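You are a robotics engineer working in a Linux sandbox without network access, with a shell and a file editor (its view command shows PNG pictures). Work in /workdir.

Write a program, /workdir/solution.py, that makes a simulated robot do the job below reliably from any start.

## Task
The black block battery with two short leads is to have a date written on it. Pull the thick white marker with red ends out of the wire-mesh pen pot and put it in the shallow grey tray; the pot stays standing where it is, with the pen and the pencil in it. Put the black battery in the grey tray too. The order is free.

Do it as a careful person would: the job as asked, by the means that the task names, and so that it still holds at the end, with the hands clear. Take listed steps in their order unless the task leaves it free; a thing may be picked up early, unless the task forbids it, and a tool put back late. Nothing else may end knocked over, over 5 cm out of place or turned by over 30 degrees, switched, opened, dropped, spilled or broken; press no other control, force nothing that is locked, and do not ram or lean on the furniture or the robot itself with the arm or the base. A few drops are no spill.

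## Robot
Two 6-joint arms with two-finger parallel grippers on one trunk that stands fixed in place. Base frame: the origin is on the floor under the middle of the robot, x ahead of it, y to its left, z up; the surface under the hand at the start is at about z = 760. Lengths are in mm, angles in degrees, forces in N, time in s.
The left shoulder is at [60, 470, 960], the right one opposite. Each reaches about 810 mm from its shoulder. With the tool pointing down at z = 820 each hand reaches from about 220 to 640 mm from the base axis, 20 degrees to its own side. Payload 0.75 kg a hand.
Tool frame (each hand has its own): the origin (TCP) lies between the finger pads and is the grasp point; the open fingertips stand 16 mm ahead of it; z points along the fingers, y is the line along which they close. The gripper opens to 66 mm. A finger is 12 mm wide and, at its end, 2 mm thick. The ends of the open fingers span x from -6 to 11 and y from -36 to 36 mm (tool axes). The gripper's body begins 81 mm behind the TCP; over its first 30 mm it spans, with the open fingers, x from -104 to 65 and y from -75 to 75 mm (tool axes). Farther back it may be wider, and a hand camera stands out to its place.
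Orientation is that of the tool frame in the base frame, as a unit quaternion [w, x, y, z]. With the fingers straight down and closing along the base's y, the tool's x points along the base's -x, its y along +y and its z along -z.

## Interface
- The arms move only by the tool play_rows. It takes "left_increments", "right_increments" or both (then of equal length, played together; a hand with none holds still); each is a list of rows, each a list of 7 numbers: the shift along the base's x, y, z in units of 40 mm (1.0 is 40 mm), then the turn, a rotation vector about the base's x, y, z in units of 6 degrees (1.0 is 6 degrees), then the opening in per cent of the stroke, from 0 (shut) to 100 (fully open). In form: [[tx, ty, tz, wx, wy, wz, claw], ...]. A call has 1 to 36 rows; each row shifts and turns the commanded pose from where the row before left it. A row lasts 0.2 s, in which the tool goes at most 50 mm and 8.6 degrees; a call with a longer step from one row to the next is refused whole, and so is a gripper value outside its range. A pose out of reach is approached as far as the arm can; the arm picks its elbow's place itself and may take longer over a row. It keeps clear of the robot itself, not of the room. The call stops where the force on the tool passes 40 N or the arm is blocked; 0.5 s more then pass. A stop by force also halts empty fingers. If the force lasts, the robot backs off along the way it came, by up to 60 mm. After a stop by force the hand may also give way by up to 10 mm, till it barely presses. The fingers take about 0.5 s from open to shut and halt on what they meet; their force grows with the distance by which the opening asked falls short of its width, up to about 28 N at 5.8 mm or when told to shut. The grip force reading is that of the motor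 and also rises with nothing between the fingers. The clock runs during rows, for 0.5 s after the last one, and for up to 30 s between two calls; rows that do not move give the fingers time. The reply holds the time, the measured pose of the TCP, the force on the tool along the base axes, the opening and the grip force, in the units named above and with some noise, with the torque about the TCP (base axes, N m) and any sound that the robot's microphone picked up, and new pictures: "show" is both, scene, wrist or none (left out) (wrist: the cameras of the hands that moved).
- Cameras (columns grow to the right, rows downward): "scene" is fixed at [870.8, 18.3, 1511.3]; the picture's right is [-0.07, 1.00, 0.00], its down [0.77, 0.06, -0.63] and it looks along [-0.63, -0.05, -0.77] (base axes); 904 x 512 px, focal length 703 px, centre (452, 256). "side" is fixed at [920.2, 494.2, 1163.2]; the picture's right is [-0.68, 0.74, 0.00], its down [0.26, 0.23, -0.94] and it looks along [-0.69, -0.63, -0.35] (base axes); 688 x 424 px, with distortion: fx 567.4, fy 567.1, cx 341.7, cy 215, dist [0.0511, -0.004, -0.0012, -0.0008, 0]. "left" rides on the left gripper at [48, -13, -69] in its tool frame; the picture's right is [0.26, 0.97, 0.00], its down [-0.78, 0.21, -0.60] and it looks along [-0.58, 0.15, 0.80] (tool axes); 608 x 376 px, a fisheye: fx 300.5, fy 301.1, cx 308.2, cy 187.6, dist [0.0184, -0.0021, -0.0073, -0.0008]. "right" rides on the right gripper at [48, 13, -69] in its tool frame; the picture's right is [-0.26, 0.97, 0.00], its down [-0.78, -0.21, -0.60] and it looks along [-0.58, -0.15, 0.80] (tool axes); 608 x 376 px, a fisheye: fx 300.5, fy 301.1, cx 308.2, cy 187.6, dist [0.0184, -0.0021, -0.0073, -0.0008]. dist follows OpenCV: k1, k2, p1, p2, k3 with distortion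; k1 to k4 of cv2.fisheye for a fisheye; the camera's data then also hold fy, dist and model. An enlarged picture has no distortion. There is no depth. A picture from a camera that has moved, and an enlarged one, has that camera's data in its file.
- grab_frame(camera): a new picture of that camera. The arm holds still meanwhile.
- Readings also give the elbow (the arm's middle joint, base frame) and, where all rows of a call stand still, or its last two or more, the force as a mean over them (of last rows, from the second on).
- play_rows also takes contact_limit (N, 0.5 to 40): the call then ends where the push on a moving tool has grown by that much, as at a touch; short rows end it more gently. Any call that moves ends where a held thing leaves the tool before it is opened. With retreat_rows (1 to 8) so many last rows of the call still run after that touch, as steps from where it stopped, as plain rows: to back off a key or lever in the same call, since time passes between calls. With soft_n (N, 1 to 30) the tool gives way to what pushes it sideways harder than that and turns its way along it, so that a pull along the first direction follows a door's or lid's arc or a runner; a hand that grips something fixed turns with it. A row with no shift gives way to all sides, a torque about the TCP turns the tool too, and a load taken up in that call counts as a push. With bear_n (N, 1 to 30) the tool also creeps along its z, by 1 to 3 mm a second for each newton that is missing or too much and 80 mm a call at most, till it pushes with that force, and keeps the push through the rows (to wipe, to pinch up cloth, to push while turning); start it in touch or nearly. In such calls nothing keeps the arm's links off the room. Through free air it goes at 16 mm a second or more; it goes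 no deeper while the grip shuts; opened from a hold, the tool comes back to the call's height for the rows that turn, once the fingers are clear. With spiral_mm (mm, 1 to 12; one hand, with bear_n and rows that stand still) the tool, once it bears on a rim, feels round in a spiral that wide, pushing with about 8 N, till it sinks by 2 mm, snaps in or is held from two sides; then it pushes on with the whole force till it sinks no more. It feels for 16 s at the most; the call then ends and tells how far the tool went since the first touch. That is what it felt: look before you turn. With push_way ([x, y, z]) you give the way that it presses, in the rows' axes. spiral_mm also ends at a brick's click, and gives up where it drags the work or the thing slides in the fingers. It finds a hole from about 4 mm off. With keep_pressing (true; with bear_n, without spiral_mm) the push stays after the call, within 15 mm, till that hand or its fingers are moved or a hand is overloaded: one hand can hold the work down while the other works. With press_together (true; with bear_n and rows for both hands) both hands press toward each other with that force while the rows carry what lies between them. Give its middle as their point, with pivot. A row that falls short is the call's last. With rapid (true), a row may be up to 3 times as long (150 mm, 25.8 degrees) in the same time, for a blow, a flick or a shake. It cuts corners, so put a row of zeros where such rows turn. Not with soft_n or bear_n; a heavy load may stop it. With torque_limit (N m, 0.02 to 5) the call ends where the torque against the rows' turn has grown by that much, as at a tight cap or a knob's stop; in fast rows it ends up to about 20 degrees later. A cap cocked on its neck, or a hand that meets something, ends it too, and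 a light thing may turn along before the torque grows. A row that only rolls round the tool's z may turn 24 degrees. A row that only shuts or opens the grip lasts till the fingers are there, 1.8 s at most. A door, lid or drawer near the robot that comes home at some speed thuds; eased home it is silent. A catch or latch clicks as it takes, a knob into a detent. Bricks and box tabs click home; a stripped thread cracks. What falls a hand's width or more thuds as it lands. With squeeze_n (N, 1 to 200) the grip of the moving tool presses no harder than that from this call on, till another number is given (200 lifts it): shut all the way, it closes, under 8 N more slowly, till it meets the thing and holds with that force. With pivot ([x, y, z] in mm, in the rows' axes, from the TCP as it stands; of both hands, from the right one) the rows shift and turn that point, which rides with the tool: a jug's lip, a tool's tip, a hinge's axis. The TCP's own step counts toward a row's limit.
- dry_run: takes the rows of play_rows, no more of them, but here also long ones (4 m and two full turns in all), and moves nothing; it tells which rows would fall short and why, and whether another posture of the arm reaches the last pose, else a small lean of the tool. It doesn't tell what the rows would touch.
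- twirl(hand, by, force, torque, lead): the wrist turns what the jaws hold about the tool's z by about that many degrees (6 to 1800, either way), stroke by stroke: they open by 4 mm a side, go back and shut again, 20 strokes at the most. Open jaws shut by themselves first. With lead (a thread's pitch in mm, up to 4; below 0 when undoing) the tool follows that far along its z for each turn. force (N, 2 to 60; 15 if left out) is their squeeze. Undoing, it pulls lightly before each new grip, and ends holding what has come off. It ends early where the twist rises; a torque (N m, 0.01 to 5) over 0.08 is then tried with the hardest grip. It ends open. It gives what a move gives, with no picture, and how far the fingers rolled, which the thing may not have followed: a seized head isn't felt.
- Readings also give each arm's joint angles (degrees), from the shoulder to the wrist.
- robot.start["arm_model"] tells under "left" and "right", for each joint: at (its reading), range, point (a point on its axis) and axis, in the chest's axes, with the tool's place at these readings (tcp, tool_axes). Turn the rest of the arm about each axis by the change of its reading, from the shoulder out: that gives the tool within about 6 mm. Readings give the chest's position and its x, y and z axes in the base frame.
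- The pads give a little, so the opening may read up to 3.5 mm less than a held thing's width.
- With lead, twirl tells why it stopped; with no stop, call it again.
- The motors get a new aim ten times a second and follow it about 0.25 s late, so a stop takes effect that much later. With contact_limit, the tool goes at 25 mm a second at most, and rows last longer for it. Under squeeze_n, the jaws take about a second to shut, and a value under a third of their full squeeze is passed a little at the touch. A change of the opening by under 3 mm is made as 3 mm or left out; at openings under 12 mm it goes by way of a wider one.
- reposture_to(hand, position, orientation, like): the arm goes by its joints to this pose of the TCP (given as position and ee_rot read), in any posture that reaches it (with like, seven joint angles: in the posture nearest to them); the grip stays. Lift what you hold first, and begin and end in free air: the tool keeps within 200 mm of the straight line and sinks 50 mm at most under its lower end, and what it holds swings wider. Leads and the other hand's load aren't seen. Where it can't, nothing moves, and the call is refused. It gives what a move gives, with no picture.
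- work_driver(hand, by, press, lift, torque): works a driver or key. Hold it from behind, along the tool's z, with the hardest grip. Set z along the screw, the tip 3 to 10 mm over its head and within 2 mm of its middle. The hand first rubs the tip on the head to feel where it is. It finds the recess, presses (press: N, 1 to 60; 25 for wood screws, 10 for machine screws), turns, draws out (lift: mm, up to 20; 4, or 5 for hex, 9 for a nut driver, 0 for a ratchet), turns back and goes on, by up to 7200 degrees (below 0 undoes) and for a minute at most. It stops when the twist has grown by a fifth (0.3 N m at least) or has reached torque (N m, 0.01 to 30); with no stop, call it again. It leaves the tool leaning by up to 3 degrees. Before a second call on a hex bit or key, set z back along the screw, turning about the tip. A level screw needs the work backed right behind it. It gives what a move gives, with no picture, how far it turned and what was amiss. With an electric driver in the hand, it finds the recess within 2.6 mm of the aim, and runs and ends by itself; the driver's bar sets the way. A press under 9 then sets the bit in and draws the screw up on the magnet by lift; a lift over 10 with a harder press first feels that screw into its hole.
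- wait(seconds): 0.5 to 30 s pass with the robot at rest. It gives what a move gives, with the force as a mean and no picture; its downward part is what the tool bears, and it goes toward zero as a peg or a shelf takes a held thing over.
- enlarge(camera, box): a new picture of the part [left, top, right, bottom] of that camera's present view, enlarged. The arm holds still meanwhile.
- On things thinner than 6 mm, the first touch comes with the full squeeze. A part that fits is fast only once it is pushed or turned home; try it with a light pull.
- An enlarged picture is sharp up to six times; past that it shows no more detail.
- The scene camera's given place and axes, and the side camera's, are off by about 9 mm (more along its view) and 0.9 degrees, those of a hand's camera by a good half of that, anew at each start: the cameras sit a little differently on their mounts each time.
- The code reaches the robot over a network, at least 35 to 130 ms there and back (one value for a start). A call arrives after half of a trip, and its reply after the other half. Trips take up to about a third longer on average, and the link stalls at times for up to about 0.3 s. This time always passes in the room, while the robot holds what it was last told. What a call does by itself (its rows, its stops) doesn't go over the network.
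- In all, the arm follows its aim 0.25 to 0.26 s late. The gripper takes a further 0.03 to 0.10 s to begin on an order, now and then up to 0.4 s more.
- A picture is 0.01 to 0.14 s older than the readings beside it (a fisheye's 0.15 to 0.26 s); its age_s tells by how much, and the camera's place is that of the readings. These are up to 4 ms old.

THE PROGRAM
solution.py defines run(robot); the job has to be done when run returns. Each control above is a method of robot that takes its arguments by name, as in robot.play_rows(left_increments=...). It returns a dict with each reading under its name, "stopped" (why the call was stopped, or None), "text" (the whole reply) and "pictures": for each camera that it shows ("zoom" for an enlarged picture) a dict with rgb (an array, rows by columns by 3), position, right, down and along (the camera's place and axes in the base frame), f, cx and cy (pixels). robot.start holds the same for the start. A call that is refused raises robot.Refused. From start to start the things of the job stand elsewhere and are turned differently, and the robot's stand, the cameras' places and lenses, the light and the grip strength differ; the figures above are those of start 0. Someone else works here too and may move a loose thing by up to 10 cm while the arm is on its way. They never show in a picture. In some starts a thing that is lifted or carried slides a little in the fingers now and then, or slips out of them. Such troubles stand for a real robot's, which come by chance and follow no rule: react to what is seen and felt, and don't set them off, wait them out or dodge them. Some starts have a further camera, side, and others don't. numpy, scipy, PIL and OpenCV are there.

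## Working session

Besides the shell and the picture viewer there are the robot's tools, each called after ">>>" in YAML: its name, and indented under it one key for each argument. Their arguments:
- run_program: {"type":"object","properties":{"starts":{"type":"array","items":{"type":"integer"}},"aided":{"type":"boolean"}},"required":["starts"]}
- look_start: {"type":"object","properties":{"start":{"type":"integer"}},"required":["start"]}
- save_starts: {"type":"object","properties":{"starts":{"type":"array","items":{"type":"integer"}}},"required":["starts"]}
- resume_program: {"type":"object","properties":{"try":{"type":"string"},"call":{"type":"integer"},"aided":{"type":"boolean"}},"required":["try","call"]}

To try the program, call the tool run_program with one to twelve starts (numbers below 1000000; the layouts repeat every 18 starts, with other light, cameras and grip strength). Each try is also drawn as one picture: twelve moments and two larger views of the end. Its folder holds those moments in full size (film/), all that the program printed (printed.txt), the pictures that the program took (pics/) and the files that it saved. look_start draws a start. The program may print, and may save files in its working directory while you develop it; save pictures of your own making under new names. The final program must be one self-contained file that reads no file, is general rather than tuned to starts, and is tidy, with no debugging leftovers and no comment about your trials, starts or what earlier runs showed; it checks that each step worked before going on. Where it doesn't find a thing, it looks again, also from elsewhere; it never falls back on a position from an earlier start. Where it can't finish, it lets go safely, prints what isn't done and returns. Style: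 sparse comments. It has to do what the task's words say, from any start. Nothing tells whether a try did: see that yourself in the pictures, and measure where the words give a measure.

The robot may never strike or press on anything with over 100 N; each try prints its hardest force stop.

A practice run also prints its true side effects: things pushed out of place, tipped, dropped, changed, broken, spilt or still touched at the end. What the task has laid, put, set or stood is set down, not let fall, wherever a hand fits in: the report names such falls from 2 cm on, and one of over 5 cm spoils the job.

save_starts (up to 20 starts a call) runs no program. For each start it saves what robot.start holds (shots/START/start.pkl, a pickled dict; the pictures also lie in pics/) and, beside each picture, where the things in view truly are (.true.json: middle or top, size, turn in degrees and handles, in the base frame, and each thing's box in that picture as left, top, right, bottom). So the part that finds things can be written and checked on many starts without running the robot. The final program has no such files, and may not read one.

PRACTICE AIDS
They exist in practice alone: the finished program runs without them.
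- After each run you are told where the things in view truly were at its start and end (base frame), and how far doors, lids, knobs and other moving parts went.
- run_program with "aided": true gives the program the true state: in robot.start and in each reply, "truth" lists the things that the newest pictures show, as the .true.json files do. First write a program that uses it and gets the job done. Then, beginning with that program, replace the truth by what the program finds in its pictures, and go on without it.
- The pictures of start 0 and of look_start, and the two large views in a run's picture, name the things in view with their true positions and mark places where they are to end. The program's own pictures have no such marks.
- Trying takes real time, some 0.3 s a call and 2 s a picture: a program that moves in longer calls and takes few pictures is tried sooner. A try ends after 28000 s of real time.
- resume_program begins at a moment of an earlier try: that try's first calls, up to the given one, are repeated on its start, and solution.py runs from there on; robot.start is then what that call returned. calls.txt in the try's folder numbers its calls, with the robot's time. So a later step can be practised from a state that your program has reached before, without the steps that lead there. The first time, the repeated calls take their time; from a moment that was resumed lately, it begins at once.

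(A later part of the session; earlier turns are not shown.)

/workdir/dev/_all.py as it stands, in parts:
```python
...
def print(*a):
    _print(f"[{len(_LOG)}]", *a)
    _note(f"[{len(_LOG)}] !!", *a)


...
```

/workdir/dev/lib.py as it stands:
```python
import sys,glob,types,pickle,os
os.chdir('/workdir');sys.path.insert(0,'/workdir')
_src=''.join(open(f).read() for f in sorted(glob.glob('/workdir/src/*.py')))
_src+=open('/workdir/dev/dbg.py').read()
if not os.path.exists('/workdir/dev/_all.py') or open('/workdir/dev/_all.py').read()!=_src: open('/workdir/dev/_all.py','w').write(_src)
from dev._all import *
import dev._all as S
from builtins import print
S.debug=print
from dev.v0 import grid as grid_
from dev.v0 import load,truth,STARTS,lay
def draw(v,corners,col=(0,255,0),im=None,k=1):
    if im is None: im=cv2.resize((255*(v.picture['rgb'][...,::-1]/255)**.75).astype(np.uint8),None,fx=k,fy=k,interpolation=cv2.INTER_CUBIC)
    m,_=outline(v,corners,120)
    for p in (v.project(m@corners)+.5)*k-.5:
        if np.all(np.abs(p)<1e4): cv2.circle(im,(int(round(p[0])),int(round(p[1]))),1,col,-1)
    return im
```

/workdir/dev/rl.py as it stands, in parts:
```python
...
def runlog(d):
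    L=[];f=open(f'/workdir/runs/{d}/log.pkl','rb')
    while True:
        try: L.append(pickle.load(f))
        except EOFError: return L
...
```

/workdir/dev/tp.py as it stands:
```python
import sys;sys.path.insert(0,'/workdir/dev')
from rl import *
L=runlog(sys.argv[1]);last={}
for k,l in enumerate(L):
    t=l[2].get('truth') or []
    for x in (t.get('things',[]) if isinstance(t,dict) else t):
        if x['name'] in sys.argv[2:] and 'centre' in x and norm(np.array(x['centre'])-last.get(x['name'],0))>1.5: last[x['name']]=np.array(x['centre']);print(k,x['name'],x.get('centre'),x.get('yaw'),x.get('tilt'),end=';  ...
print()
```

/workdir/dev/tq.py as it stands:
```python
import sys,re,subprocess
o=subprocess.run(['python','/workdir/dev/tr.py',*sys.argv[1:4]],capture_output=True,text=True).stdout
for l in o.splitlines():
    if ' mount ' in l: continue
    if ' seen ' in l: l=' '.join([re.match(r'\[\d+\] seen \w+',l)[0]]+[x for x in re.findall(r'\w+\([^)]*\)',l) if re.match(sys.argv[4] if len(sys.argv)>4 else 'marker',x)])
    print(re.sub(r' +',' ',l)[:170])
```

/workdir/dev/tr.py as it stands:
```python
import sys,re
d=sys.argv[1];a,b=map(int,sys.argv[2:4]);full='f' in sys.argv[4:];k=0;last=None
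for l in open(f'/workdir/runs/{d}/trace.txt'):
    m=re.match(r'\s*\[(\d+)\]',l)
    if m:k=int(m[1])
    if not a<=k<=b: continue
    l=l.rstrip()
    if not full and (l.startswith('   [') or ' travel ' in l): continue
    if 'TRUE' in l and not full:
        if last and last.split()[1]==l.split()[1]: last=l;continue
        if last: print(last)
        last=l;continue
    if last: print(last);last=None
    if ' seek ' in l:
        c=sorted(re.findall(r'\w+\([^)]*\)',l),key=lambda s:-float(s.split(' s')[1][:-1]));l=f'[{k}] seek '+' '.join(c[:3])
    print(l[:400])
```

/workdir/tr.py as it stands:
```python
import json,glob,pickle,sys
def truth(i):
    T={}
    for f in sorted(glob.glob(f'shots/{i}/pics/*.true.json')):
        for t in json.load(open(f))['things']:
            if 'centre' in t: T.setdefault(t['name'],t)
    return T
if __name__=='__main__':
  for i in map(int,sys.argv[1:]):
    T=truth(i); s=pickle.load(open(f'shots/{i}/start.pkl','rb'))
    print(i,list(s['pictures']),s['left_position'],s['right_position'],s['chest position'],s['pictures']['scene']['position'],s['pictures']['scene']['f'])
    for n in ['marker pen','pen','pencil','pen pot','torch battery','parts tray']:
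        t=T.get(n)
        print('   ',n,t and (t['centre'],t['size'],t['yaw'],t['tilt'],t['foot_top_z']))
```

>>> run_program:
  starts: [222,224,225,226,227,228,229,230,231,232]
  aided: true

```text
start 222: the program ran to its end; ended at 234 s after 109 calls; force stops 0; side effects: none; picture: runs/020_start222/film.png
truly, at the start (base frame, mm): marker pen middle [472.0, 16.0, 831.0], turned 17.0 degrees; parts tray top [387.0, 215.0, 764.0], turned -58.0 degrees; torch battery middle [435.0, -149.0, 770.0], turned -129.0 degrees; parts tray middle [387.0, 215.0, 772.0], turned -58.0 degrees; pen middle [469.0, -28.0, 835.0], turned 92.0 degrees; pencil middle [498.0, -16.0, 849.0], turned 151.0 degrees; pen pot middle [470.0, 0.0, 809.0], turned -90.0 degrees; torch tail cap middle [620.0, 320.0, 844.0], turned -90.0 degrees; pocket torch switch middle [605.0, 320.0, 802.0], slid to -0.0 (shut 0.0, open 6.0); treble knob middle [599.0, 152.0, 771.0], turned to 50.0 degrees (shut -135.0, open 135.0); bass knob middle [604.0, 133.0, 771.0], turned to -0.0 degrees (shut -135.0, open 135.0); pocket torch middle [620.0, 320.0, 798.0], turned -90.0 degrees; volume knob middle [608.0, 114.0, 771.0], turned to 70.0 degrees (shut 0.0, open 270.0); amplifier middle [657.0, 145.0, 770.0], turned 102.0 degrees; amplifier power plug middle [713.0, 181.0, 770.0], turned 102.0 degrees; stylus middle [570.0, -301.0, 764.0], turned 75.0 degrees
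truly, at the end (base frame, mm): marker pen middle [413.0, 229.0, 774.0], turned -52.0 degrees; parts tray top [387.0, 219.0, 764.0], turned -59.0 degrees; torch battery middle [382.0, 174.0, 774.0], turned -146.0 degrees; block battery middle [555.0, -479.0, 768.0], turned 82.0 degrees; stylus middle [570.0, -301.0, 764.0], turned 75.0 degrees; red probe middle [612.0, -516.0, 765.0], turned 90.0 degrees; sponge middle [420.0, 700.0, 776.0]; circuit board middle [655.0, -395.0, 767.0], turned -84.0 degrees
truly, parts that move: pocket torch switch slides from 0 (shut) to 6 (open) mm: -0 at the start, -0 to -0 on the way, -0 at the end; treble knob turns from -135 (shut) to 135 (open) degrees: 50 at the start, 50 to 50 on the way, 50 at the end; bass knob turns from -135 (shut) to 135 (open) degrees: -0 at the start, -0 to -0 on the way, -0 at the end; volume knob turns from 0 (shut) to 270 (open) degrees: 70 at the start, 70 to 70 on the way, 70 at the end; red clip jaw turns from 0 (shut) to 14 (open) degrees: -0 at the start, -0 to -0 on the way, -0 at the end; small black clip jaw turns from 0 (shut) to 14 (open) degrees: -0 at the start, -0 to -0 on the way, -0 at the end; cell tester sliding contact slides from 0 (shut) to 12 (open) mm: 0 at the start, 0 to 0 on the way, 0 at the end
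[72] Trying again: the marker has slipped out of the fingers
[109] Both lie in the tray.

start 224: the program ran to its end; ended at 270 s after 123 calls; force stops 0; side effects: none; picture: runs/020_start224/film.png
truly, at the start (base frame, mm): marker pen middle [472.0, -84.0, 831.0], turned 17.0 degrees; parts tray top [393.0, 167.0, 764.0], turned 136.0 degrees; torch battery middle [383.0, -154.0, 770.0], turned -136.0 degrees; pen middle [469.0, -128.0, 835.0], turned 92.0 degrees; pencil middle [498.0, -116.0, 849.0], turned 151.0 degrees; pen pot middle [470.0, -100.0, 809.0], turned -90.0 degrees; parts tray middle [393.0, 167.0, 772.0], turned 136.0 degrees; torch tail cap middle [620.0, 220.0, 844.0], turned -90.0 degrees; torch reflector middle [661.0, -257.0, 777.0], turned -58.0 degrees; pocket torch switch middle [605.0, 220.0, 802.0], slid to -0.0 (shut 0.0, open 6.0); stylus middle [570.0, -401.0, 764.0], turned 75.0 degrees; volume knob middle [608.0, 14.0, 771.0], turned to 70.0 degrees (shut 0.0, open 270.0); phone middle [651.0, -64.0, 764.0], turned -78.0 degrees; red clip jaw middle [680.0, -179.0, 767.0], turned to -0.0 degrees (shut 0.0, open 14.0); treble knob middle [599.0, 52.0, 771.0], turned to 50.0 degrees (shut -135.0, open 135.0); bass knob middle [604.0, 33.0, 771.0], turned to -0.0 degrees (shut -135.0, open 135.0)
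truly, at the end (base frame, mm): marker pen middle [404.0, 159.0, 772.0], turned -86.0 degrees; parts tray top [392.0, 169.0, 764.0], turned 136.0 degrees; torch battery middle [332.0, 193.0, 774.0], turned 55.0 degrees; sponge middle [420.0, 600.0, 776.0]; cell tray middle [635.0, 525.0, 767.0], turned -90.0 degrees; cell tester sliding contact middle [640.0, 395.0, 790.0], slid to 0.0 (shut 0.0, open 12.0)
truly, parts that move: pocket torch switch slides from 0 (shut) to 6 (open) mm: -0 at the start, -0 to -0 on the way, -0 at the end; volume knob turns from 0 (shut) to 270 (open) degrees: 70 at the start, 70 to 70 on the way, 70 at the end; red clip jaw turns from 0 (shut) to 14 (open) degrees: -0 at the start, -0 to -0 on the way, -0 at the end; treble knob turns from -135 (shut) to 135 (open) degrees: 50 at the start, 50 to 50 on the way, 50 at the end; bass knob turns from -135 (shut) to 135 (open) degrees: -0 at the start, -0 to -0 on the way, -0 at the end; cell tester sliding contact slides from 0 (shut) to 12 (open) mm: 0 at the start, 0 to 0 on the way, 0 at the end; cell charger sliding contact slides from 0 (shut) to 12 (open) mm: 0 at the start, 0 to 0 on the way, 0 at the end
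[13] Trying again: the battery is not before the fingers
[84] Trying again: the marker has slipped out of the fingers
[123] Both lie in the tray.

start 225: the program ran to its end; ended at 189 s after 87 calls; force stops 0; side effects: none; picture: runs/020_start225/film.png
truly, at the start (base frame, mm): marker pen middle [499.0, 664.0, 831.0], turned 62.0 degrees; parts tray top [272.0, 757.0, 764.0], turned 97.0 degrees; torch battery middle [661.0, 472.0, 770.0], turned 98.0 degrees; parts tray middle [272.0, 757.0, 772.0], turned 97.0 degrees; torch tail cap middle [389.0, 983.0, 844.0], turned -45.0 degrees; pocket torch middle [389.0, 983.0, 798.0], turned -45.0 degrees; cell tester sliding contact middle [279.0, 1121.0, 790.0], slid to 0.0 (shut 0.0, open 12.0); treble knob middle [493.0, 850.0, 771.0], turned to 50.0 degrees (shut -135.0, open 135.0); cell tester middle [322.0, 1107.0, 776.0], turned -45.0 degrees; bass knob middle [509.0, 839.0, 771.0], turned to -0.0 degrees (shut -135.0, open 135.0); sponge middle [-21.0, 1110.0, 776.0]; rechargeable cell middle [186.0, 1165.0, 771.0], turned -46.0 degrees; volume knob middle [526.0, 829.0, 771.0], turned to 70.0 degrees (shut 0.0, open 270.0); pen pot middle [509.0, 651.0, 809.0], turned -45.0 degrees; pencil middle [540.0, 659.0, 849.0], turned -164.0 degrees; pen middle [528.0, 630.0, 835.0], turned 137.0 degrees
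truly, at the end (base frame, mm): marker pen middle [247.0, 749.0, 774.0], turned -92.0 degrees; parts tray top [272.0, 756.0, 764.0], turned 97.0 degrees; torch battery middle [304.0, 733.0, 774.0], turned 6.0 degrees; pen middle [528.0, 630.0, 835.0], turned 137.0 degrees; pencil middle [540.0, 659.0, 849.0], turned -164.0 degrees
truly, parts that move: cell tester sliding contact slides from 0 (shut) to 12 (open) mm: 0 at the start, 0 to 0 on the way, 0 at the end; treble knob turns from -135 (shut) to 135 (open) degrees: 50 at the start, 50 to 50 on the way, 50 at the end; bass knob turns from -135 (shut) to 135 (open) degrees: -0 at the start, -0 to -0 on the way, -0 at the end; volume knob turns from 0 (shut) to 270 (open) degrees: 70 at the start, 70 to 70 on the way, 70 at the end; red clip jaw turns from 0 (shut) to 14 (open) degrees: -0 at the start, -0 to -0 on the way, -0 at the end
[18] Trying again: the battery has slipped out of the fingers
[87] Both lie in the tray.

start 226: the program ran to its end; ended at 248 s after 125 calls; force stops 0; side effects: marker pen was let fall 5 cm into its place; picture: runs/020_start226/film.png
truly, at the start (base frame, mm): marker pen middle [522.0, 16.0, 831.0], turned 17.0 degrees; parts tray top [449.0, 204.0, 764.0], turned -122.0 degrees; torch battery middle [445.0, -150.0, 770.0], turned -88.0 degrees; parts tray middle [449.0, 204.0, 772.0], turned -122.0 degrees; pen middle [519.0, -28.0, 835.0], turned 92.0 degrees; pencil middle [548.0, -16.0, 849.0], turned 151.0 degrees; pen pot middle [520.0, 0.0, 809.0], turned -90.0 degrees; torch tail cap middle [670.0, 320.0, 844.0], turned -90.0 degrees; pocket torch switch middle [655.0, 320.0, 802.0], slid to -0.0 (shut 0.0, open 6.0); treble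 knob middle [649.0, 152.0, 771.0], turned to 50.0 degrees (shut -135.0, open 135.0); bass knob middle [654.0, 133.0, 771.0], turned to -0.0 degrees (shut -135.0, open 135.0); pocket torch middle [670.0, 320.0, 798.0], turned -90.0 degrees; volume knob middle [658.0, 114.0, 771.0], turned to 70.0 degrees (shut 0.0, open 270.0); amplifier middle [707.0, 145.0, 770.0], turned 102.0 degrees
truly, at the end (base frame, mm): marker pen middle [420.0, 226.0, 774.0], turned 73.0 degrees; parts tray top [445.0, 205.0, 764.0], turned -122.0 degrees; torch battery middle [473.0, 220.0, 774.0], turned 169.0 degrees; sponge middle [470.0, 700.0, 776.0]; block battery middle [605.0, -479.0, 768.0], turned 82.0 degrees; stylus middle [620.0, -301.0, 764.0], turned 75.0 degrees; rechargeable cell middle [655.0, 592.0, 771.0], turned -91.0 degrees; parts tray middle [445.0, 205.0, 772.0], turned -122.0 degrees
truly, parts that move: pocket torch switch slides from 0 (shut) to 6 (open) mm: -0 at the start, -0 to -0 on the way, -0 at the end; treble knob turns from -135 (shut) to 135 (open) degrees: 50 at the start, 50 to 50 on the way, 50 at the end; bass knob turns from -135 (shut) to 135 (open) degrees: -0 at the start, -0 to -0 on the way, -0 at the end; volume knob turns from 0 (shut) to 270 (open) degrees: 70 at the start, 70 to 70 on the way, 70 at the end; red clip jaw turns from 0 (shut) to 14 (open) degrees: -0 at the start, -0 to -0 on the way, -0 at the end
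[82] Trying again: the marker has slipped out of the fingers
[92] Trying again: the marker is not where it was seen
[125] Both lie in the tray.

start 227: the program ran to its end; ended at 183 s after 87 calls; force stops 0; side effects: none; picture: runs/020_start227/film.png
truly, at the start (base frame, mm): marker pen middle [422.0, 17.0, 831.0], turned 17.0 degrees; parts tray top [374.0, 152.0, 764.0], turned 172.0 degrees; torch battery middle [471.0, -134.0, 770.0], turned -126.0 degrees; pen middle [419.0, -28.0, 835.0], turned 92.0 degrees; pencil middle [448.0, -16.0, 849.0], turned 151.0 degrees; parts tray middle [374.0, 152.0, 772.0], turned 172.0 degrees; pen pot middle [420.0, 0.0, 809.0], turned -90.0 degrees; torch tail cap middle [570.0, 320.0, 844.0], turned -90.0 degrees; stylus middle [520.0, -301.0, 764.0], turned 75.0 degrees; treble knob middle [549.0, 152.0, 771.0], turned to 50.0 degrees (shut -135.0, open 135.0); torch reflector middle [611.0, -157.0, 777.0], turned -58.0 degrees; bass knob middle [554.0, 133.0, 771.0], turned to -0.0 degrees (shut -135.0, open 135.0); pocket torch switch middle [555.0, 320.0, 802.0], slid to -0.0 (shut 0.0, open 6.0); volume knob middle [558.0, 114.0, 771.0], turned to 70.0 degrees (shut 0.0, open 270.0); black lamp wire middle [639.0, -137.0, 782.0]; pocket torch middle [570.0, 320.0, 798.0], turned -90.0 degrees
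truly, at the end (base frame, mm): marker pen middle [373.0, 130.0, 774.0], turned -17.0 degrees; parts tray top [372.0, 154.0, 764.0], turned 172.0 degrees; torch battery middle [388.0, 188.0, 774.0], turned 81.0 degrees; block battery middle [505.0, -479.0, 768.0], turned 82.0 degrees; rechargeable cell middle [555.0, 592.0, 771.0], turned -91.0 degrees; stylus middle [520.0, -301.0, 764.0], turned 75.0 degrees; cell tester sliding contact middle [590.0, 495.0, 790.0], slid to 0.0 (shut 0.0, open 12.0); glass fuse middle [506.0, -560.0, 763.0], turned -75.0 degrees; rechargeable cell middle [555.0, 660.0, 771.0], turned -95.0 degrees; torch tail cap middle [570.0, 320.0, 844.0], turned -90.0 degrees; red probe middle [562.0, -516.0, 765.0], turned 90.0 degrees; cell tray middle [585.0, 625.0, 767.0], turned -90.0 degrees; pocket torch switch middle [555.0, 320.0, 802.0], slid to -0.0 (shut 0.0, open 6.0); circuit board middle [605.0, -395.0, 767.0], turned -84.0 degrees; rechargeable cell middle [611.0, 592.0, 771.0], turned -83.0 degrees; cell tester middle [610.0, 455.0, 776.0], turned -90.0 degrees
truly, parts that move: treble knob turns from -135 (shut) to 135 (open) degrees: 50 at the start, 50 to 50 on the way, 50 at the end; bass knob turns from -135 (shut) to 135 (open) degrees: -0 at the start, -0 to -0 on the way, -0 at the end; pocket torch switch slides from 0 (shut) to 6 (open) mm: -0 at the start, -0 to -0 on the way, -0 at the end; volume knob turns from 0 (shut) to 270 (open) degrees: 70 at the start, 70 to 70 on the way, 70 at the end; red clip jaw turns from 0 (shut) to 14 (open) degrees: -0 at the start, -0 to -0 on the way, -0 at the end; torch slide switch slides from 0 (shut) to 4 (open) mm: 0 at the start, 0 to 0 on the way, 0 at the end; cell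 tester sliding contact slides from 0 (shut) to 12 (open) mm: 0 at the start, 0 to 0 on the way, 0 at the end
[23] Trying again: the battery has slipped out of the fingers
[87] Both lie in the tray.

start 228: the program ran to its end; ended at 245 s after 125 calls; force stops 0; side effects: none; picture: runs/020_start228/film.png
truly, at the start (base frame, mm): marker pen middle [472.0, 16.0, 831.0], turned 17.0 degrees; parts tray top [411.0, 194.0, 764.0], turned -92.0 degrees; torch battery middle [477.0, -130.0, 770.0], turned -4.0 degrees; pen middle [469.0, -28.0, 835.0], turned 92.0 degrees; pencil middle [498.0, -16.0, 849.0], turned 151.0 degrees; pen pot middle [470.0, 0.0, 809.0], turned -90.0 degrees; parts tray middle [411.0, 194.0, 772.0], turned -92.0 degrees; stylus middle [570.0, -301.0, 764.0], turned 75.0 degrees; torch reflector middle [661.0, -157.0, 777.0], turned -58.0 degrees; black lamp wire middle [689.0, -137.0, 782.0]; red clip jaw middle [680.0, -79.0, 767.0], turned to -0.0 degrees (shut 0.0, open 14.0); red clip middle [679.0, -79.0, 764.0], turned 164.0 degrees; yellow lamp wire middle [695.0, -147.0, 779.0]; red lamp wire middle [698.0, -150.0, 781.0]; switch cap middle [688.0, -166.0, 761.0], turned -132.0 degrees; phone middle [651.0, 36.0, 764.0], turned -78.0 degrees
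truly, at the end (base frame, mm): marker pen middle [385.0, 184.0, 774.0], turned 99.0 degrees; parts tray top [423.0, 191.0, 764.0], turned -93.0 degrees; torch battery middle [430.0, 218.0, 774.0], turned 176.0 degrees; sponge middle [420.0, 700.0, 776.0]; block battery middle [555.0, -479.0, 768.0], turned 82.0 degrees; glass fuse middle [556.0, -560.0, 763.0], turned -75.0 degrees; stylus middle [570.0, -301.0, 764.0], turned 75.0 degrees; red probe middle [612.0, -516.0, 765.0], turned 90.0 degrees; rechargeable cell middle [605.0, 592.0, 771.0], turned -91.0 degrees; rechargeable cell middle [605.0, 660.0, 771.0], turned -95.0 degrees; circuit board middle [655.0, -395.0, 767.0], turned -84.0 degrees; black probe middle [662.0, -516.0, 766.0], turned 90.0 degrees
truly, parts that move: red clip jaw turns from 0 (shut) to 14 (open) degrees: -0 at the start, -0 to -0 on the way, -0 at the end; cell tester sliding contact slides from 0 (shut) to 12 (open) mm: 0 at the start, 0 to 0 on the way, 0 at the end; pocket torch switch slides from 0 (shut) to 6 (open) mm: -0 at the start, -0 to -0 on the way, -0 at the end; torch slide switch slides from 0 (shut) to 4 (open) mm: 0 at the start, 0 to 0 on the way, 0 at the end; treble knob turns from -135 (shut) to 135 (open) degrees: 50 at the start, 50 to 50 on the way, 50 at the end; bass knob turns from -135 (shut) to 135 (open) degrees: -0 at the start, -0 to -0 on the way, -0 at the end; volume knob turns from 0 (shut) to 270 (open) degrees: 70 at the start, 70 to 70 on the way, 70 at the end
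[14] Trying again: the battery is not before the fingers
[54] Trying again: the battery has slipped out of the fingers
[125] Both lie in the tray.

start 229: the program ran to its end; ended at 178 s after 87 calls; force stops 0; side effects: none; picture: runs/020_start229/film.png
truly, at the start (base frame, mm): marker pen middle [422.0, -33.0, 831.0], turned 17.0 degrees; parts tray top [326.0, 136.0, 764.0], turned 123.0 degrees; torch battery middle [472.0, -151.0, 770.0], turned -115.0 degrees; pen middle [419.0, -78.0, 835.0], turned 92.0 degrees; pencil middle [448.0, -66.0, 849.0], turned 151.0 degrees; torch tail cap middle [570.0, 270.0, 844.0], turned -90.0 degrees; parts tray middle [326.0, 136.0, 772.0], turned 123.0 degrees; pocket torch switch middle [555.0, 270.0, 802.0], slid to -0.0 (shut 0.0, open 6.0); pen pot middle [420.0, -50.0, 809.0], turned -90.0 degrees; pocket torch middle [570.0, 270.0, 798.0], turned -90.0 degrees; treble knob middle [549.0, 102.0, 771.0], turned to 50.0 degrees (shut -135.0, open 135.0); bass knob middle [554.0, 83.0, 771.0], turned to -0.0 degrees (shut -135.0, open 135.0); volume knob middle [558.0, 64.0, 771.0], turned to 70.0 degrees (shut 0.0, open 270.0); amplifier middle [607.0, 95.0, 770.0], turned 102.0 degrees; amplifier power plug middle [663.0, 131.0, 770.0], turned 102.0 degrees; cell tester sliding contact middle [590.0, 445.0, 790.0], slid to 0.0 (shut 0.0, open 12.0)
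truly, at the end (base frame, mm): marker pen middle [336.0, 164.0, 774.0], turned -52.0 degrees; parts tray top [314.0, 154.0, 764.0], turned 122.0 degrees; torch battery middle [306.0, 109.0, 774.0], turned -150.0 degrees; sponge middle [370.0, 650.0, 776.0]; block battery middle [505.0, -529.0, 768.0], turned 82.0 degrees; stylus middle [520.0, -351.0, 764.0], turned 75.0 degrees; glass fuse middle [506.0, -610.0, 763.0], turned -75.0 degrees; rechargeable cell middle [555.0, 542.0, 771.0], turned -91.0 degrees; rechargeable cell middle [555.0, 610.0, 771.0], turned -95.0 degrees; red probe middle [562.0, -566.0, 765.0], turned 90.0 degrees; cell tester sliding contact middle [590.0, 445.0, 790.0], slid to 0.0 (shut 0.0, open 12.0); circuit board middle [605.0, -445.0, 767.0], turned -84.0 degrees; cell tray middle [585.0, 575.0, 767.0], turned -90.0 degrees; rechargeable cell middle [611.0, 542.0, 771.0], turned -83.0 degrees; black probe middle [612.0, -566.0, 766.0], turned 90.0 degrees; rechargeable cell middle [611.0, 610.0, 771.0], turned -87.0 degrees
truly, parts that move: pocket torch switch slides from 0 (shut) to 6 (open) mm: -0 at the start, -0 to -0 on the way, -0 at the end; treble knob turns from -135 (shut) to 135 (open) degrees: 50 at the start, 50 to 50 on the way, 50 at the end; bass knob turns from -135 (shut) to 135 (open) degrees: -0 at the start, -0 to -0 on the way, -0 at the end; volume knob turns from 0 (shut) to 270 (open) degrees: 70 at the start, 70 to 70 on the way, 70 at the end; cell tester sliding contact slides from 0 (shut) to 12 (open) mm: 0 at the start, 0 to 0 on the way, 0 at the end; red clip jaw turns from 0 (shut) to 14 (open) degrees: -0 at the start, -0 to -0 on the way, -0 at the end
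[21] Trying again: the battery has slipped out of the fingers
[87] Both lie in the tray.

start 230: the program ran to its end; ended at 187 s after 86 calls; force stops 0; side effects: none; picture: runs/020_start230/film.png
truly, at the start (base frame, mm): marker pen middle [422.0, -83.0, 831.0], turned 17.0 degrees; parts tray top [410.0, 135.0, 764.0], turned -50.0 degrees; torch battery middle [390.0, -196.0, 770.0], turned -157.0 degrees; pen middle [419.0, -128.0, 835.0], turned 92.0 degrees; pencil middle [448.0, -116.0, 849.0], turned 151.0 degrees; pen pot middle [420.0, -100.0, 809.0], turned -90.0 degrees; parts tray middle [410.0, 135.0, 772.0], turned -50.0 degrees; torch tail cap middle [570.0, 220.0, 844.0], turned -90.0 degrees; pocket torch switch middle [555.0, 220.0, 802.0], slid to -0.0 (shut 0.0, open 6.0); treble knob middle [549.0, 52.0, 771.0], turned to 50.0 degrees (shut -135.0, open 135.0); bass knob middle [554.0, 33.0, 771.0], turned to -0.0 degrees (shut -135.0, open 135.0); volume knob middle [558.0, 14.0, 771.0], turned to 70.0 degrees (shut 0.0, open 270.0); pocket torch middle [570.0, 220.0, 798.0], turned -90.0 degrees; torch reflector middle [611.0, -257.0, 777.0], turned -58.0 degrees; red clip jaw middle [630.0, -179.0, 767.0], turned to -0.0 degrees (shut 0.0, open 14.0); black lamp wire middle [639.0, -237.0, 782.0]
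truly, at the end (base frame, mm): marker pen middle [431.0, 154.0, 773.0], turned 138.0 degrees; parts tray top [405.0, 132.0, 764.0], turned -50.0 degrees; torch battery middle [416.0, 78.0, 774.0], turned -141.0 degrees; sponge middle [370.0, 600.0, 776.0]; rechargeable cell middle [555.0, 560.0, 771.0], turned -95.0 degrees; rechargeable cell middle [555.0, 492.0, 771.0], turned -91.0 degrees; glass fuse middle [506.0, -660.0, 763.0], turned -75.0 degrees; block battery middle [505.0, -579.0, 768.0], turned 82.0 degrees; cell tray middle [585.0, 525.0, 767.0], turned -90.0 degrees; cell tester sliding contact middle [590.0, 395.0, 790.0], slid to 0.0 (shut 0.0, open 12.0); rechargeable cell middle [611.0, 560.0, 771.0], turned -87.0 degrees; rechargeable cell middle [611.0, 492.0, 771.0], turned -83.0 degrees; red probe middle [562.0, -616.0, 765.0], turned 90.0 degrees; cell tester middle [610.0, 355.0, 776.0], turned -90.0 degrees
truly, parts that move: pocket torch switch slides from 0 (shut) to 6 (open) mm: -0 at the start, -0 to -0 on the way, -0 at the end; treble knob turns from -135 (shut) to 135 (open) degrees: 50 at the start, 50 to 50 on the way, 50 at the end; bass knob turns from -135 (shut) to 135 (open) degrees: -0 at the start, -0 to -0 on the way, -0 at the end; volume knob turns from 0 (shut) to 270 (open) degrees: 70 at the start, 70 to 70 on the way, 70 at the end; red clip jaw turns from 0 (shut) to 14 (open) degrees: -0 at the start, -0 to -0 on the way, -0 at the end; cell tester sliding contact slides from 0 (shut) to 12 (open) mm: 0 at the start, 0 to 0 on the way, 0 at the end; phone power button slides from 0 (shut) to 0 (open) mm: -0 at the start, -0 to -0 on the way, -0 at the end; phone volume down button slides from 0 (shut) to 0 (open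) mm: -0 at the start, -0 to -0 on the way, -0 at the end
[49] Trying again: the marker has slipped out of the fingers
[86] Both lie in the tray.

start 231: the program ran to its end; ended at 273 s after 112 calls; force stops 0; side effects: pot of pens pen1 was pushed out of place; pot of pens was pushed out of place; pot of pens pencil2 was pushed out of place; picture: runs/020_start231/film.png
truly, at the start (base frame, mm): marker pen middle [422.0, -83.0, 831.0], turned 17.0 degrees; parts tray top [390.0, 178.0, 764.0], turned -49.0 degrees; torch battery middle [329.0, -169.0, 770.0], turned 105.0 degrees; pen middle [419.0, -128.0, 835.0], turned 92.0 degrees; pencil middle [448.0, -116.0, 849.0], turned 151.0 degrees; pen pot middle [420.0, -100.0, 809.0], turned -90.0 degrees; parts tray middle [390.0, 178.0, 772.0], turned -49.0 degrees; volume knob middle [558.0, 14.0, 771.0], turned to 70.0 degrees (shut 0.0, open 270.0); torch tail cap middle [570.0, 220.0, 844.0], turned -90.0 degrees; bass knob middle [554.0, 33.0, 771.0], turned to -0.0 degrees (shut -135.0, open 135.0); phone middle [601.0, -64.0, 764.0], turned -78.0 degrees; treble knob middle [549.0, 52.0, 771.0], turned to 50.0 degrees (shut -135.0, open 135.0); torch reflector middle [611.0, -257.0, 777.0], turned -58.0 degrees; red clip jaw middle [630.0, -179.0, 767.0], turned to -0.0 degrees (shut 0.0, open 14.0); pocket torch switch middle [555.0, 220.0, 802.0], slid to -0.0 (shut 0.0, open 6.0); black lamp wire middle [639.0, -237.0, 782.0]
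truly, at the end (base frame, mm): marker pen middle [379.0, 181.0, 773.0], turned -75.0 degrees; parts tray top [387.0, 180.0, 764.0], turned -48.0 degrees; torch battery middle [429.0, 179.0, 774.0], turned 43.0 degrees; sponge middle [370.0, 600.0, 776.0]; block battery middle [505.0, -579.0, 768.0], turned 82.0 degrees; stylus middle [520.0, -401.0, 764.0], turned 75.0 degrees; glass fuse middle [506.0, -660.0, 763.0], turned -75.0 degrees; circuit board middle [605.0, -495.0, 767.0], turned -84.0 degrees; red probe middle [562.0, -616.0, 765.0], turned 90.0 degrees; black probe middle [612.0, -616.0, 766.0], turned 90.0 degrees; cell tester middle [610.0, 355.0, 776.0], turned -90.0 degrees
truly, parts that move: volume knob turns from 0 (shut) to 270 (open) degrees: 70 at the start, 70 to 70 on the way, 70 at the end; bass knob turns from -135 (shut) to 135 (open) degrees: -0 at the start, -0 to -0 on the way, -0 at the end; treble knob turns from -135 (shut) to 135 (open) degrees: 50 at the start, 50 to 50 on the way, 50 at the end; red clip jaw turns from 0 (shut) to 14 (open) degrees: -0 at the start, -0 to -0 on the way, -0 at the end; pocket torch switch slides from 0 (shut) to 6 (open) mm: -0 at the start, -0 to -0 on the way, -0 at the end; cell tester sliding contact slides from 0 (shut) to 12 (open) mm: 0 at the start, 0 to 0 on the way, 0 at the end; phone power button slides from 0 (shut) to 0 (open) mm: -0 at the start, -0 to -0 on the way, -0 at the end; phone volume down button slides from 0 (shut) to 0 (open) mm: -0 at the start, -0 to -0 on the way, -0 at the end
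[11] Trying again: the battery is not where it was seen
[34] Trying again: the battery has slipped out of the fingers
[45] Trying again: the battery is not where it was seen
[51] Trying again: the marker is not where it was seen
[112] Both lie in the tray.

start 232: the program ran to its end; ended at 212 s after 105 calls; force stops 0; side effects: none; picture: runs/020_start232/film.png
truly, at the start (base frame, mm): marker pen middle [522.0, 16.0, 831.0], turned 17.0 degrees; parts tray top [406.0, 203.0, 764.0], turned -132.0 degrees; torch battery middle [411.0, -168.0, 770.0], turned -174.0 degrees; parts tray middle [406.0, 203.0, 772.0], turned -132.0 degrees; pen middle [519.0, -28.0, 835.0], turned 92.0 degrees; pencil middle [548.0, -16.0, 849.0], turned 151.0 degrees; pen pot middle [520.0, 0.0, 809.0], turned -90.0 degrees; torch tail cap middle [670.0, 320.0, 844.0], turned -90.0 degrees; treble knob middle [649.0, 152.0, 771.0], turned to 50.0 degrees (shut -135.0, open 135.0); bass knob middle [654.0, 133.0, 771.0], turned to -0.0 degrees (shut -135.0, open 135.0); pocket torch switch middle [655.0, 320.0, 802.0], slid to -0.0 (shut 0.0, open 6.0); volume knob middle [658.0, 114.0, 771.0], turned to 70.0 degrees (shut 0.0, open 270.0); pocket torch middle [670.0, 320.0, 798.0], turned -90.0 degrees; amplifier middle [707.0, 145.0, 770.0], turned 102.0 degrees; stylus middle [620.0, -301.0, 764.0], turned 75.0 degrees; phone middle [701.0, 36.0, 764.0], turned -78.0 degrees
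truly, at the end (base frame, mm): marker pen middle [396.0, 231.0, 772.0], turned 62.0 degrees; parts tray top [406.0, 203.0, 764.0], turned -132.0 degrees; torch battery middle [422.0, 201.0, 774.0], turned 136.0 degrees; sponge middle [470.0, 700.0, 776.0]
truly, parts that move: treble knob turns from -135 (shut) to 135 (open) degrees: 50 at the start, 50 to 50 on the way, 50 at the end; bass knob turns from -135 (shut) to 135 (open) degrees: -0 at the start, -0 to -0 on the way, -0 at the end; pocket torch switch slides from 0 (shut) to 6 (open) mm: -0 at the start, -0 to -0 on the way, -0 at the end; volume knob turns from 0 (shut) to 270 (open) degrees: 70 at the start, 70 to 70 on the way, 70 at the end; red clip jaw turns from 0 (shut) to 14 (open) degrees: -0 at the start, -0 to -0 on the way, -0 at the end; phone power button slides from 0 (shut) to 0 (open) mm: -0 at the start, -0 to -0 on the way, -0 at the end; cell tester sliding contact slides from 0 (shut) to 12 (open) mm: 0 at the start, 0 to 0 on the way, 0 at the end
[11] Trying again: the battery is not before the fingers
[36] Trying again: the battery has slipped out of the fingers
[105] Both lie in the tray.
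```

```bash
cd /workdir; python dev/tq.py 020_start231 0 66 'marker|battery|pot' | cut -c1-175; python dev/tp.py 020_start231 "pen pot"
```

```text
 TRUE marker pen [422. -83. 831.] yaw 17.0 tilt 90
 TRUE torch battery [ 329. -169. 770.] yaw 105.0 tilt 0
 TRUE pen pot [ 420. -100. 809.] yaw -90.0 tilt 0
 TRUE parts tray [390. 178. 772.] yaw -49.0 tilt 0
[7] seen scene marker(450,-54,832 yaw14 el90 s1.00) pot(449,-67,809 yaw7 el-0 s0.91)
[9] seen side pot(423,-104,809 yaw9 el0 s0.64) battery(347,-176,770 yaw103 el0 s0.97)
[9] plan right cost 18 64 relay [ 373. -142. 780.] z [-0.03 0.14 -0.99] y [0.97 0.23 0. ]
[11] seek battery(335,-177,753 yaw107 el-0 s0.92) battery(506,-525,776 yaw83 el0 s0.37) battery(585,-447,772 yaw94 el-0 s0.04)
[11] !! Trying again: the battery is not where it was seen
[17] seen scene marker(450,-54,832 yaw18 el90 s1.00) pot(449,-67,809 yaw3 el-0 s0.88) battery(370,-132,770 yaw106 el0 s0.48)
[19] seen side pot(423,-103,809 yaw-8 el0 s0.63) battery(347,-176,770 yaw103 el0 s0.98)
[19] plan right cost 17 64 relay [ 374. -146. 779.] z [-0.12 0.52 -0.85] y [0.97 0.23 0. ]
[21] seek battery(341,-170,765 yaw107 el-0 s0.92) battery(578,-78,772 yaw166 el0 s0.00) battery(418,-104,769 yaw138 el-0 s0.00)
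[21] plan right cost 19 57 tray [ 343. -177. 779.] z [-0.15 0.51 -0.85] y [0.96 0.29 0. ]
[24] track battery(344,-174,781 yaw106 el0 s0.84) [ 2.8 -3.6 10.7] [ 0.2 0.2 -1.1]
[24] miss [ 4.1 2.4 29.3]
[27] track battery(344,-174,768 yaw105 el1 s0.87) [-0.4 -0.5 -1.8] [ 1.2 0.4 -0.4]
[27] miss [-0.9 -0.8 0.4]
[29] touch -4.5 rise -3.9
 TRUE torch battery [ 332. -168. 770.] yaw 105.0 tilt 0
[30] width 21.1
 TRUE torch battery [ 331. -169. 814.] yaw 105.0 tilt 0
INJECT 19 6 5 29
 TRUE torch battery [ 355. -136. 770.] yaw 128.0 tilt 0
 TRUE marker pen [535. 5. 831.] yaw -66.0 tilt 90
 TRUE pen pot [518. 4. 809.] yaw -170.0 tilt 0
[34] !! Trying again: the battery has slipped out of the fingers
 TRUE marker pen [542. 3. 832.] yaw -102.0 tilt 91
 TRUE pen pot [525. 1. 809.] yaw -172.0 tilt 0
[42] seen scene marker(563,29,832 yaw138 el90 s1.00) pot(549,30,809 yaw3 el0 s0.70) battery(398,-101,770 yaw128 el0 s0.86)
[42] plan left cost 10 19 tray [397. -99. 782.] z [ 0.33 -0.42 -0.85] y [0.79 0.62 0. ]
[45] seek battery(368,-135,764 yaw127 el0 s0.96) battery(370,-137,761 yaw128 el0 s0.93) battery(718,-453,771 yaw3 el0 s0.41)
[45] !! Trying again: the battery is not where it was seen
[49] seen scene marker(563,29,833 yaw140 el90 s1.00) pot(549,30,809 yaw-2 el0 s0.72) battery(398,-101,770 yaw128 el0 s0.89)
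[49] plan left cost 49 61 tray [561. 33. 886.] z [ 0.46 -0.8 -0.37] y [0.87 0.5 0. ]
[51] seek marker(535,-5,830 yaw178 el90 s1.00) marker(627,56,794 yaw-28 el90 s0.78)
[51] !! Trying again: the marker is not where it was seen
[55] seen scene marker(563,29,833 yaw132 el90 s0.97) pot(549,30,809 yaw2 el0 s0.71) battery(398,-101,770 yaw128 el0 s0.88)
[55] plan left cost 49 61 tray [561. 33. 886.] z [ 0.46 -0.8 -0.37] y [0.87 0.5 0. ]
[57] seek marker(534,-2,830 yaw110 el90 s0.96) marker(628,55,796 yaw-27 el90 s0.81)
[57] plan left cost 51 63 tray [533. 2. 885.] z [ 0.32 -0.87 -0.37] y [ 0.94 0.34 -0. ]
[60] track marker(536,-2,831 yaw123 el90 s1.00) [ 1.6 0. -0.7] [ 0. -0. -0.]
[60] miss [ 1.4 3. 40.8]
[62] track marker(537,-3,831 yaw118 el90 s0.95) [ 1. -0.3 -0.5] [-0. -0. -0.]
[62] miss [-1.5 -0.6 0.6]
[63] width 15.5
0 pen pot [420.0, -100.0, 809.0] -90.0 0; 34 pen pot [518.0, 4.0, 809.0] -170.0 0; 36 pen pot [525.0, 1.0, 809.0] -172.0 0; 
```

View /workdir/runs/020_start231/film.png

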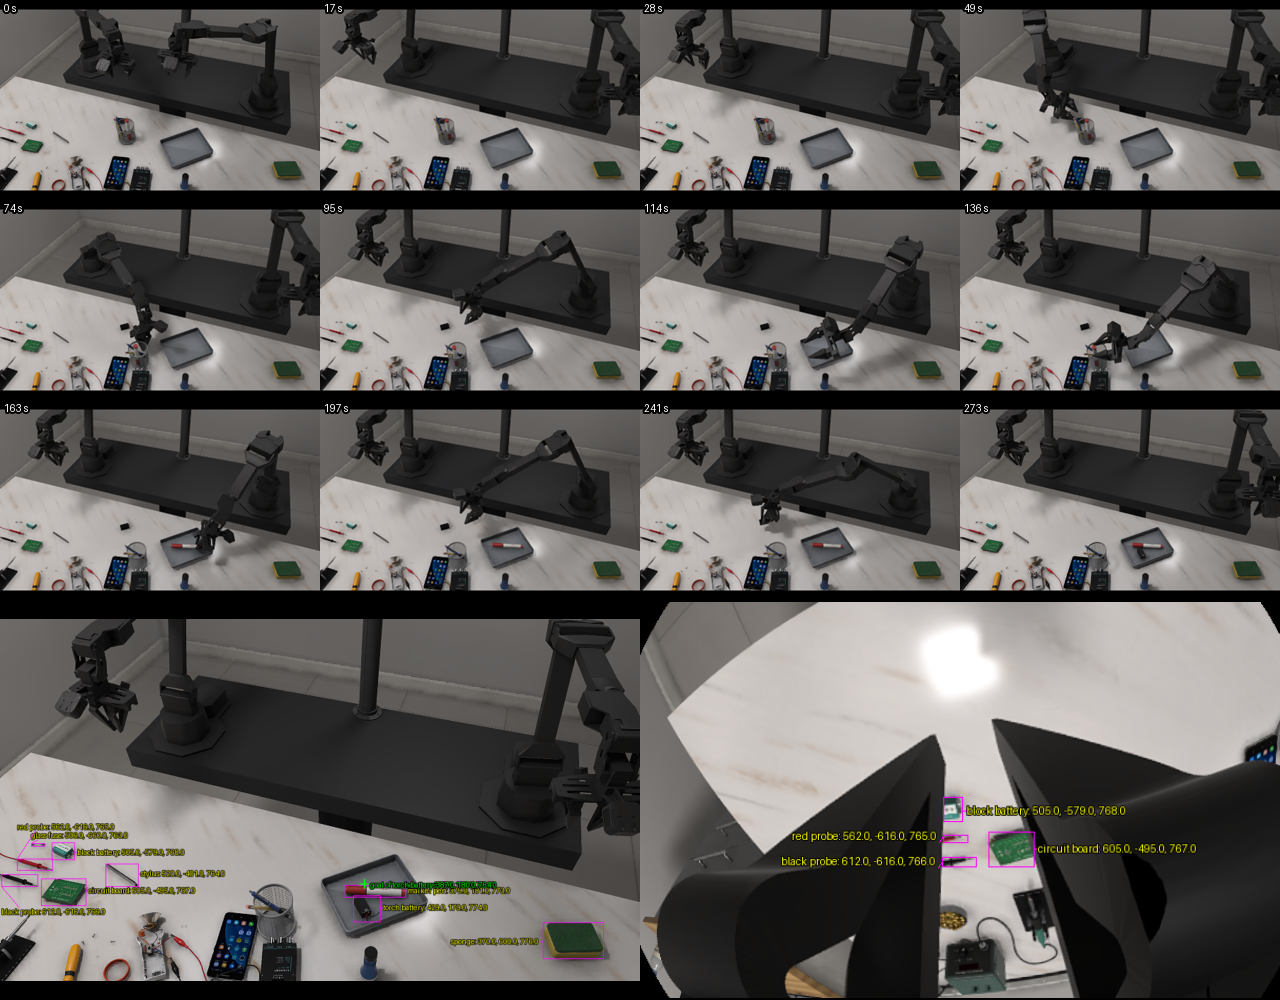

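```bash
cd /workdir && awk '/\[29\]/,/\[42\]/' runs/020_start231/trace.txt | sed -E 's/ +/ /g' | cut -c1-230; cd dev; python - <<'EOF'
from rl import *
L=runlog('020_start231')
for k in range(31,38):
    n,a,r=L[k]
    if n!='play_rows': print(k,n);continue
    key=[x for x in a if x.endswith('increments')][0];rows=np.array(a[key])
    print(k,key,len(rows),'sum',(rows[:,:3].sum(0)*40).round(),(rows[:,3:6].sum(0)*6).round(),'claw',rows[:,6].round()[:14],'t',r['time'],r['right_position'],r['right_force'],r['stopped'])
print(L[34][2]['text'][:900])
EOF
```

```text
 [29] t60.5 right at [ 347.4 -179.2 772.4] err [ 0.3 0.4 -0.1] [ 0. -0.2 -0. ] F [-9.7, -8.0, 13.2] w 47.1 sl 52.0 
[29] touch -4.5 rise -3.9
 TRUE torch battery [ 332. -168. 770.] yaw 105.0 tilt 0
 [30] t61.9 right at [ 348.9 -178.8 776.3] err [ 1.5 0.4 -0.6] [ 0. -0.1 -0.2] F [-3.6, -5.7, 8.7] w 21.1 sl 53.0 
[30] width 21.1
 TRUE torch battery [ 328. -172. 797.] yaw 105.0 tilt 2
 [31] t63.3 right at [ 343.7 -182.2 804. ] err [ -5.2 -3.4 -17.3] [-1.3 1.6 -0. ] F [1.4, 0.3, -10.8] w 21.1 sl 60.0 
 TRUE torch battery [ 331. -169. 814.] yaw 105.0 tilt 0
 [32] t64.3 right at [ 347.2 -178.7 820.6] err [-1.7 0.1 -0.7] [-0.1 0.2 0.2] F [-0.5, -0.3, -10.2] w 21.1 sl 62.0 
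[32] travel right [ 347. -179. 821.] [398. 119. 831.] 1114.0 ([[213.0, -110.0, 886.0]], -360)
INJECT 19 6 5 29
 TRUE torch battery [ 355. -136. 770.] yaw 128.0 tilt 0
 [33] t68.1 right at [ 332.9 -165.8 834. ] err [ -65.1 -284.9 3.3] [ -2.7 -10.7 71.6] F [11.1, 6.2, -8.1] w 0.0 sl 57.0 
 TRUE marker pen [535. 5. 831.] yaw -66.0 tilt 90
 TRUE pen pot [518. 4. 809.] yaw -170.0 tilt 0
 [34] t74.5 right at [471.7 4.7 797.6] err [ 73.7 -114.4 -33.1] [ 54.4 37.7 -125. ] F [-14.3, -19.7, 5.0] w 0.0 sl 41.0 
[34] !! Trying again: the battery has slipped out of the fingers
 [35] t75.5 right at [471. 3.1 798.3] err [ -0.7 -1.6 -13.3] [-0.9 0.2 0.3] F [-5.4, -7.0, -3.2] w 0.0 sl 41.0 
 TRUE marker pen [542. 3. 832.] yaw -102.0 tilt 91
 TRUE pen pot [525. 1. 809.] yaw -172.0 tilt 0
 [36] t76.9 right at [470.8 3.6 798.6] err [-0.2 0.5 0.3] [0.2 0.1 0.1] F [-1.7, -0.9, -1.8] w 16.1 sl 41.0 
 [37] t79.0 right at [470.7 5.9 883.4] err [ -0.1 2.3 -15.2] [-0.9 0.7 -0.1] F [-1.5, -2.4, -9.4] w 16.1 sl 27.0 
[37] travel right [471. 6. 883.] [ 310. -470. 1030.] 886.0 ([[470.0, -72.0, 1017.0]], 0)
 [38] t84.3 right at [ 317.9 -464.3 1062.5] err [ 7.8 5.8 32.7] [-1.9 -1.8 -0.6] F [13.0, 0.9, 4.3] w 16.1 sl 73.0 
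 [39] t85.4 right at [ 307.4 -471.5 1030.3] err [-2.7 -1.4 0.5] [ 0.2 0.3 -0.5] F [14.1, 2.2, 5.9] w 16.1 sl 81.0 
[42] seen scene pen(543,19,824 yaw-73 el57 s0.59) pencil(568,12,839 yaw6 el61 s0.32) marker(563,29,832 yaw138 el90 s1.00) pot(549,30,809 yaw3 el0 s0.70) tray(416,210,772 yaw132 el-0 s0.75) battery(398,-101,770 yaw128 el0 s0.86)
31 right_increments 4 sum [ 0.  0. 45.] [0. 0. 0.] claw [0. 0. 0. 0.] t 63.3 [343.7, -182.2, 803.4] [1.4, 0.3, -10.8] None
32 right_increments 2 sum [ 5.  3. 17.] [ 1. -2.  0.] claw [0. 0.] t 64.3 [347.2, -178.7, 820.0] [-0.5, -0.3, -10.2] None
33 right_increments 13 sum [-20.  10.  10.] [  2. -10.  13.] claw [ 0.  0.  0.  0.  0. 55. 55. 55. 55.  0.  0.  0.  0.] t 68.1 [332.9, -165.8, 833.4] [11.1, 6.2, -8.1] None
34 right_increments 29 sum [140. 173. -42.] [-40. -77. 124.] claw [0. 0. 0. 0. 0. 0. 0. 0. 0. 0. 0. 0. 0. 0.] t 74.5 [471.7, 4.7, 797.0] [-14.3, -19.7, 5.0] None
35 right_increments 2 sum [ 0.  0. 14.] [0. 0. 0.] claw [0. 0.] t 75.5 [471.0, 3.1, 797.7] [-5.4, -7.0, -3.2] None
36 right_increments 3 sum [0. 0. 0.] [0. 0. 0.] claw [24. 24. 24.] t 76.9 [470.8, 3.6, 798.0] [-1.7, -0.9, -1.8] None
37 right_increments 8 sum [  0.   0. 100.] [ 0. -0.  0.] claw [24. 24. 24. 24. 24. 24. 24. 24.] t 79.0 [470.7, 5.9, 882.8] [-1.5, -2.4, -9.4] None
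time: 74.5
left_position: [301.1, 535.6, 1036.3]
left_ee_rot: [0.002, -0.131, 0.991, -0.008]
left_force: [-0.8, 0.5, -0.4]
left_wrist_torque: [-0.04, 0.02, 0.01]
left_gripper_width: 66.0
left_finger_force: 0.0
left_joint angles: [-15.9, -20.5, 0.0, 115.5, 0.9, 85.0, -0.9]
left_elbow: [12.0, 456.0, 1261.9]
right_position: [471.7, 4.7, 797.0]
right_ee_rot: [0.241, -0.633, 0.73, -0.091]
right_force: [-14.3, -19.7, 5.0]
right_wrist_torque: [-0.13, 0.2, -0.18]
right_gripper_width: 0.0
right_finger_force: 16.6
right_joint angles: [54.1, 51.7, 0.0, 63.8, -24.6, 41.7, -12.6]
right_elbow: [220.0, -248.9, 1099.0]
right joints allow a turn about the tool's z of: [180.0, -160.0]
chest position: [0.1, -0.1, 959.8]
chest axes: [[1.0, 0.0, 0.0], [0.0, 1.0, 0.0], [0.0, 0.0, 1.0]]
```

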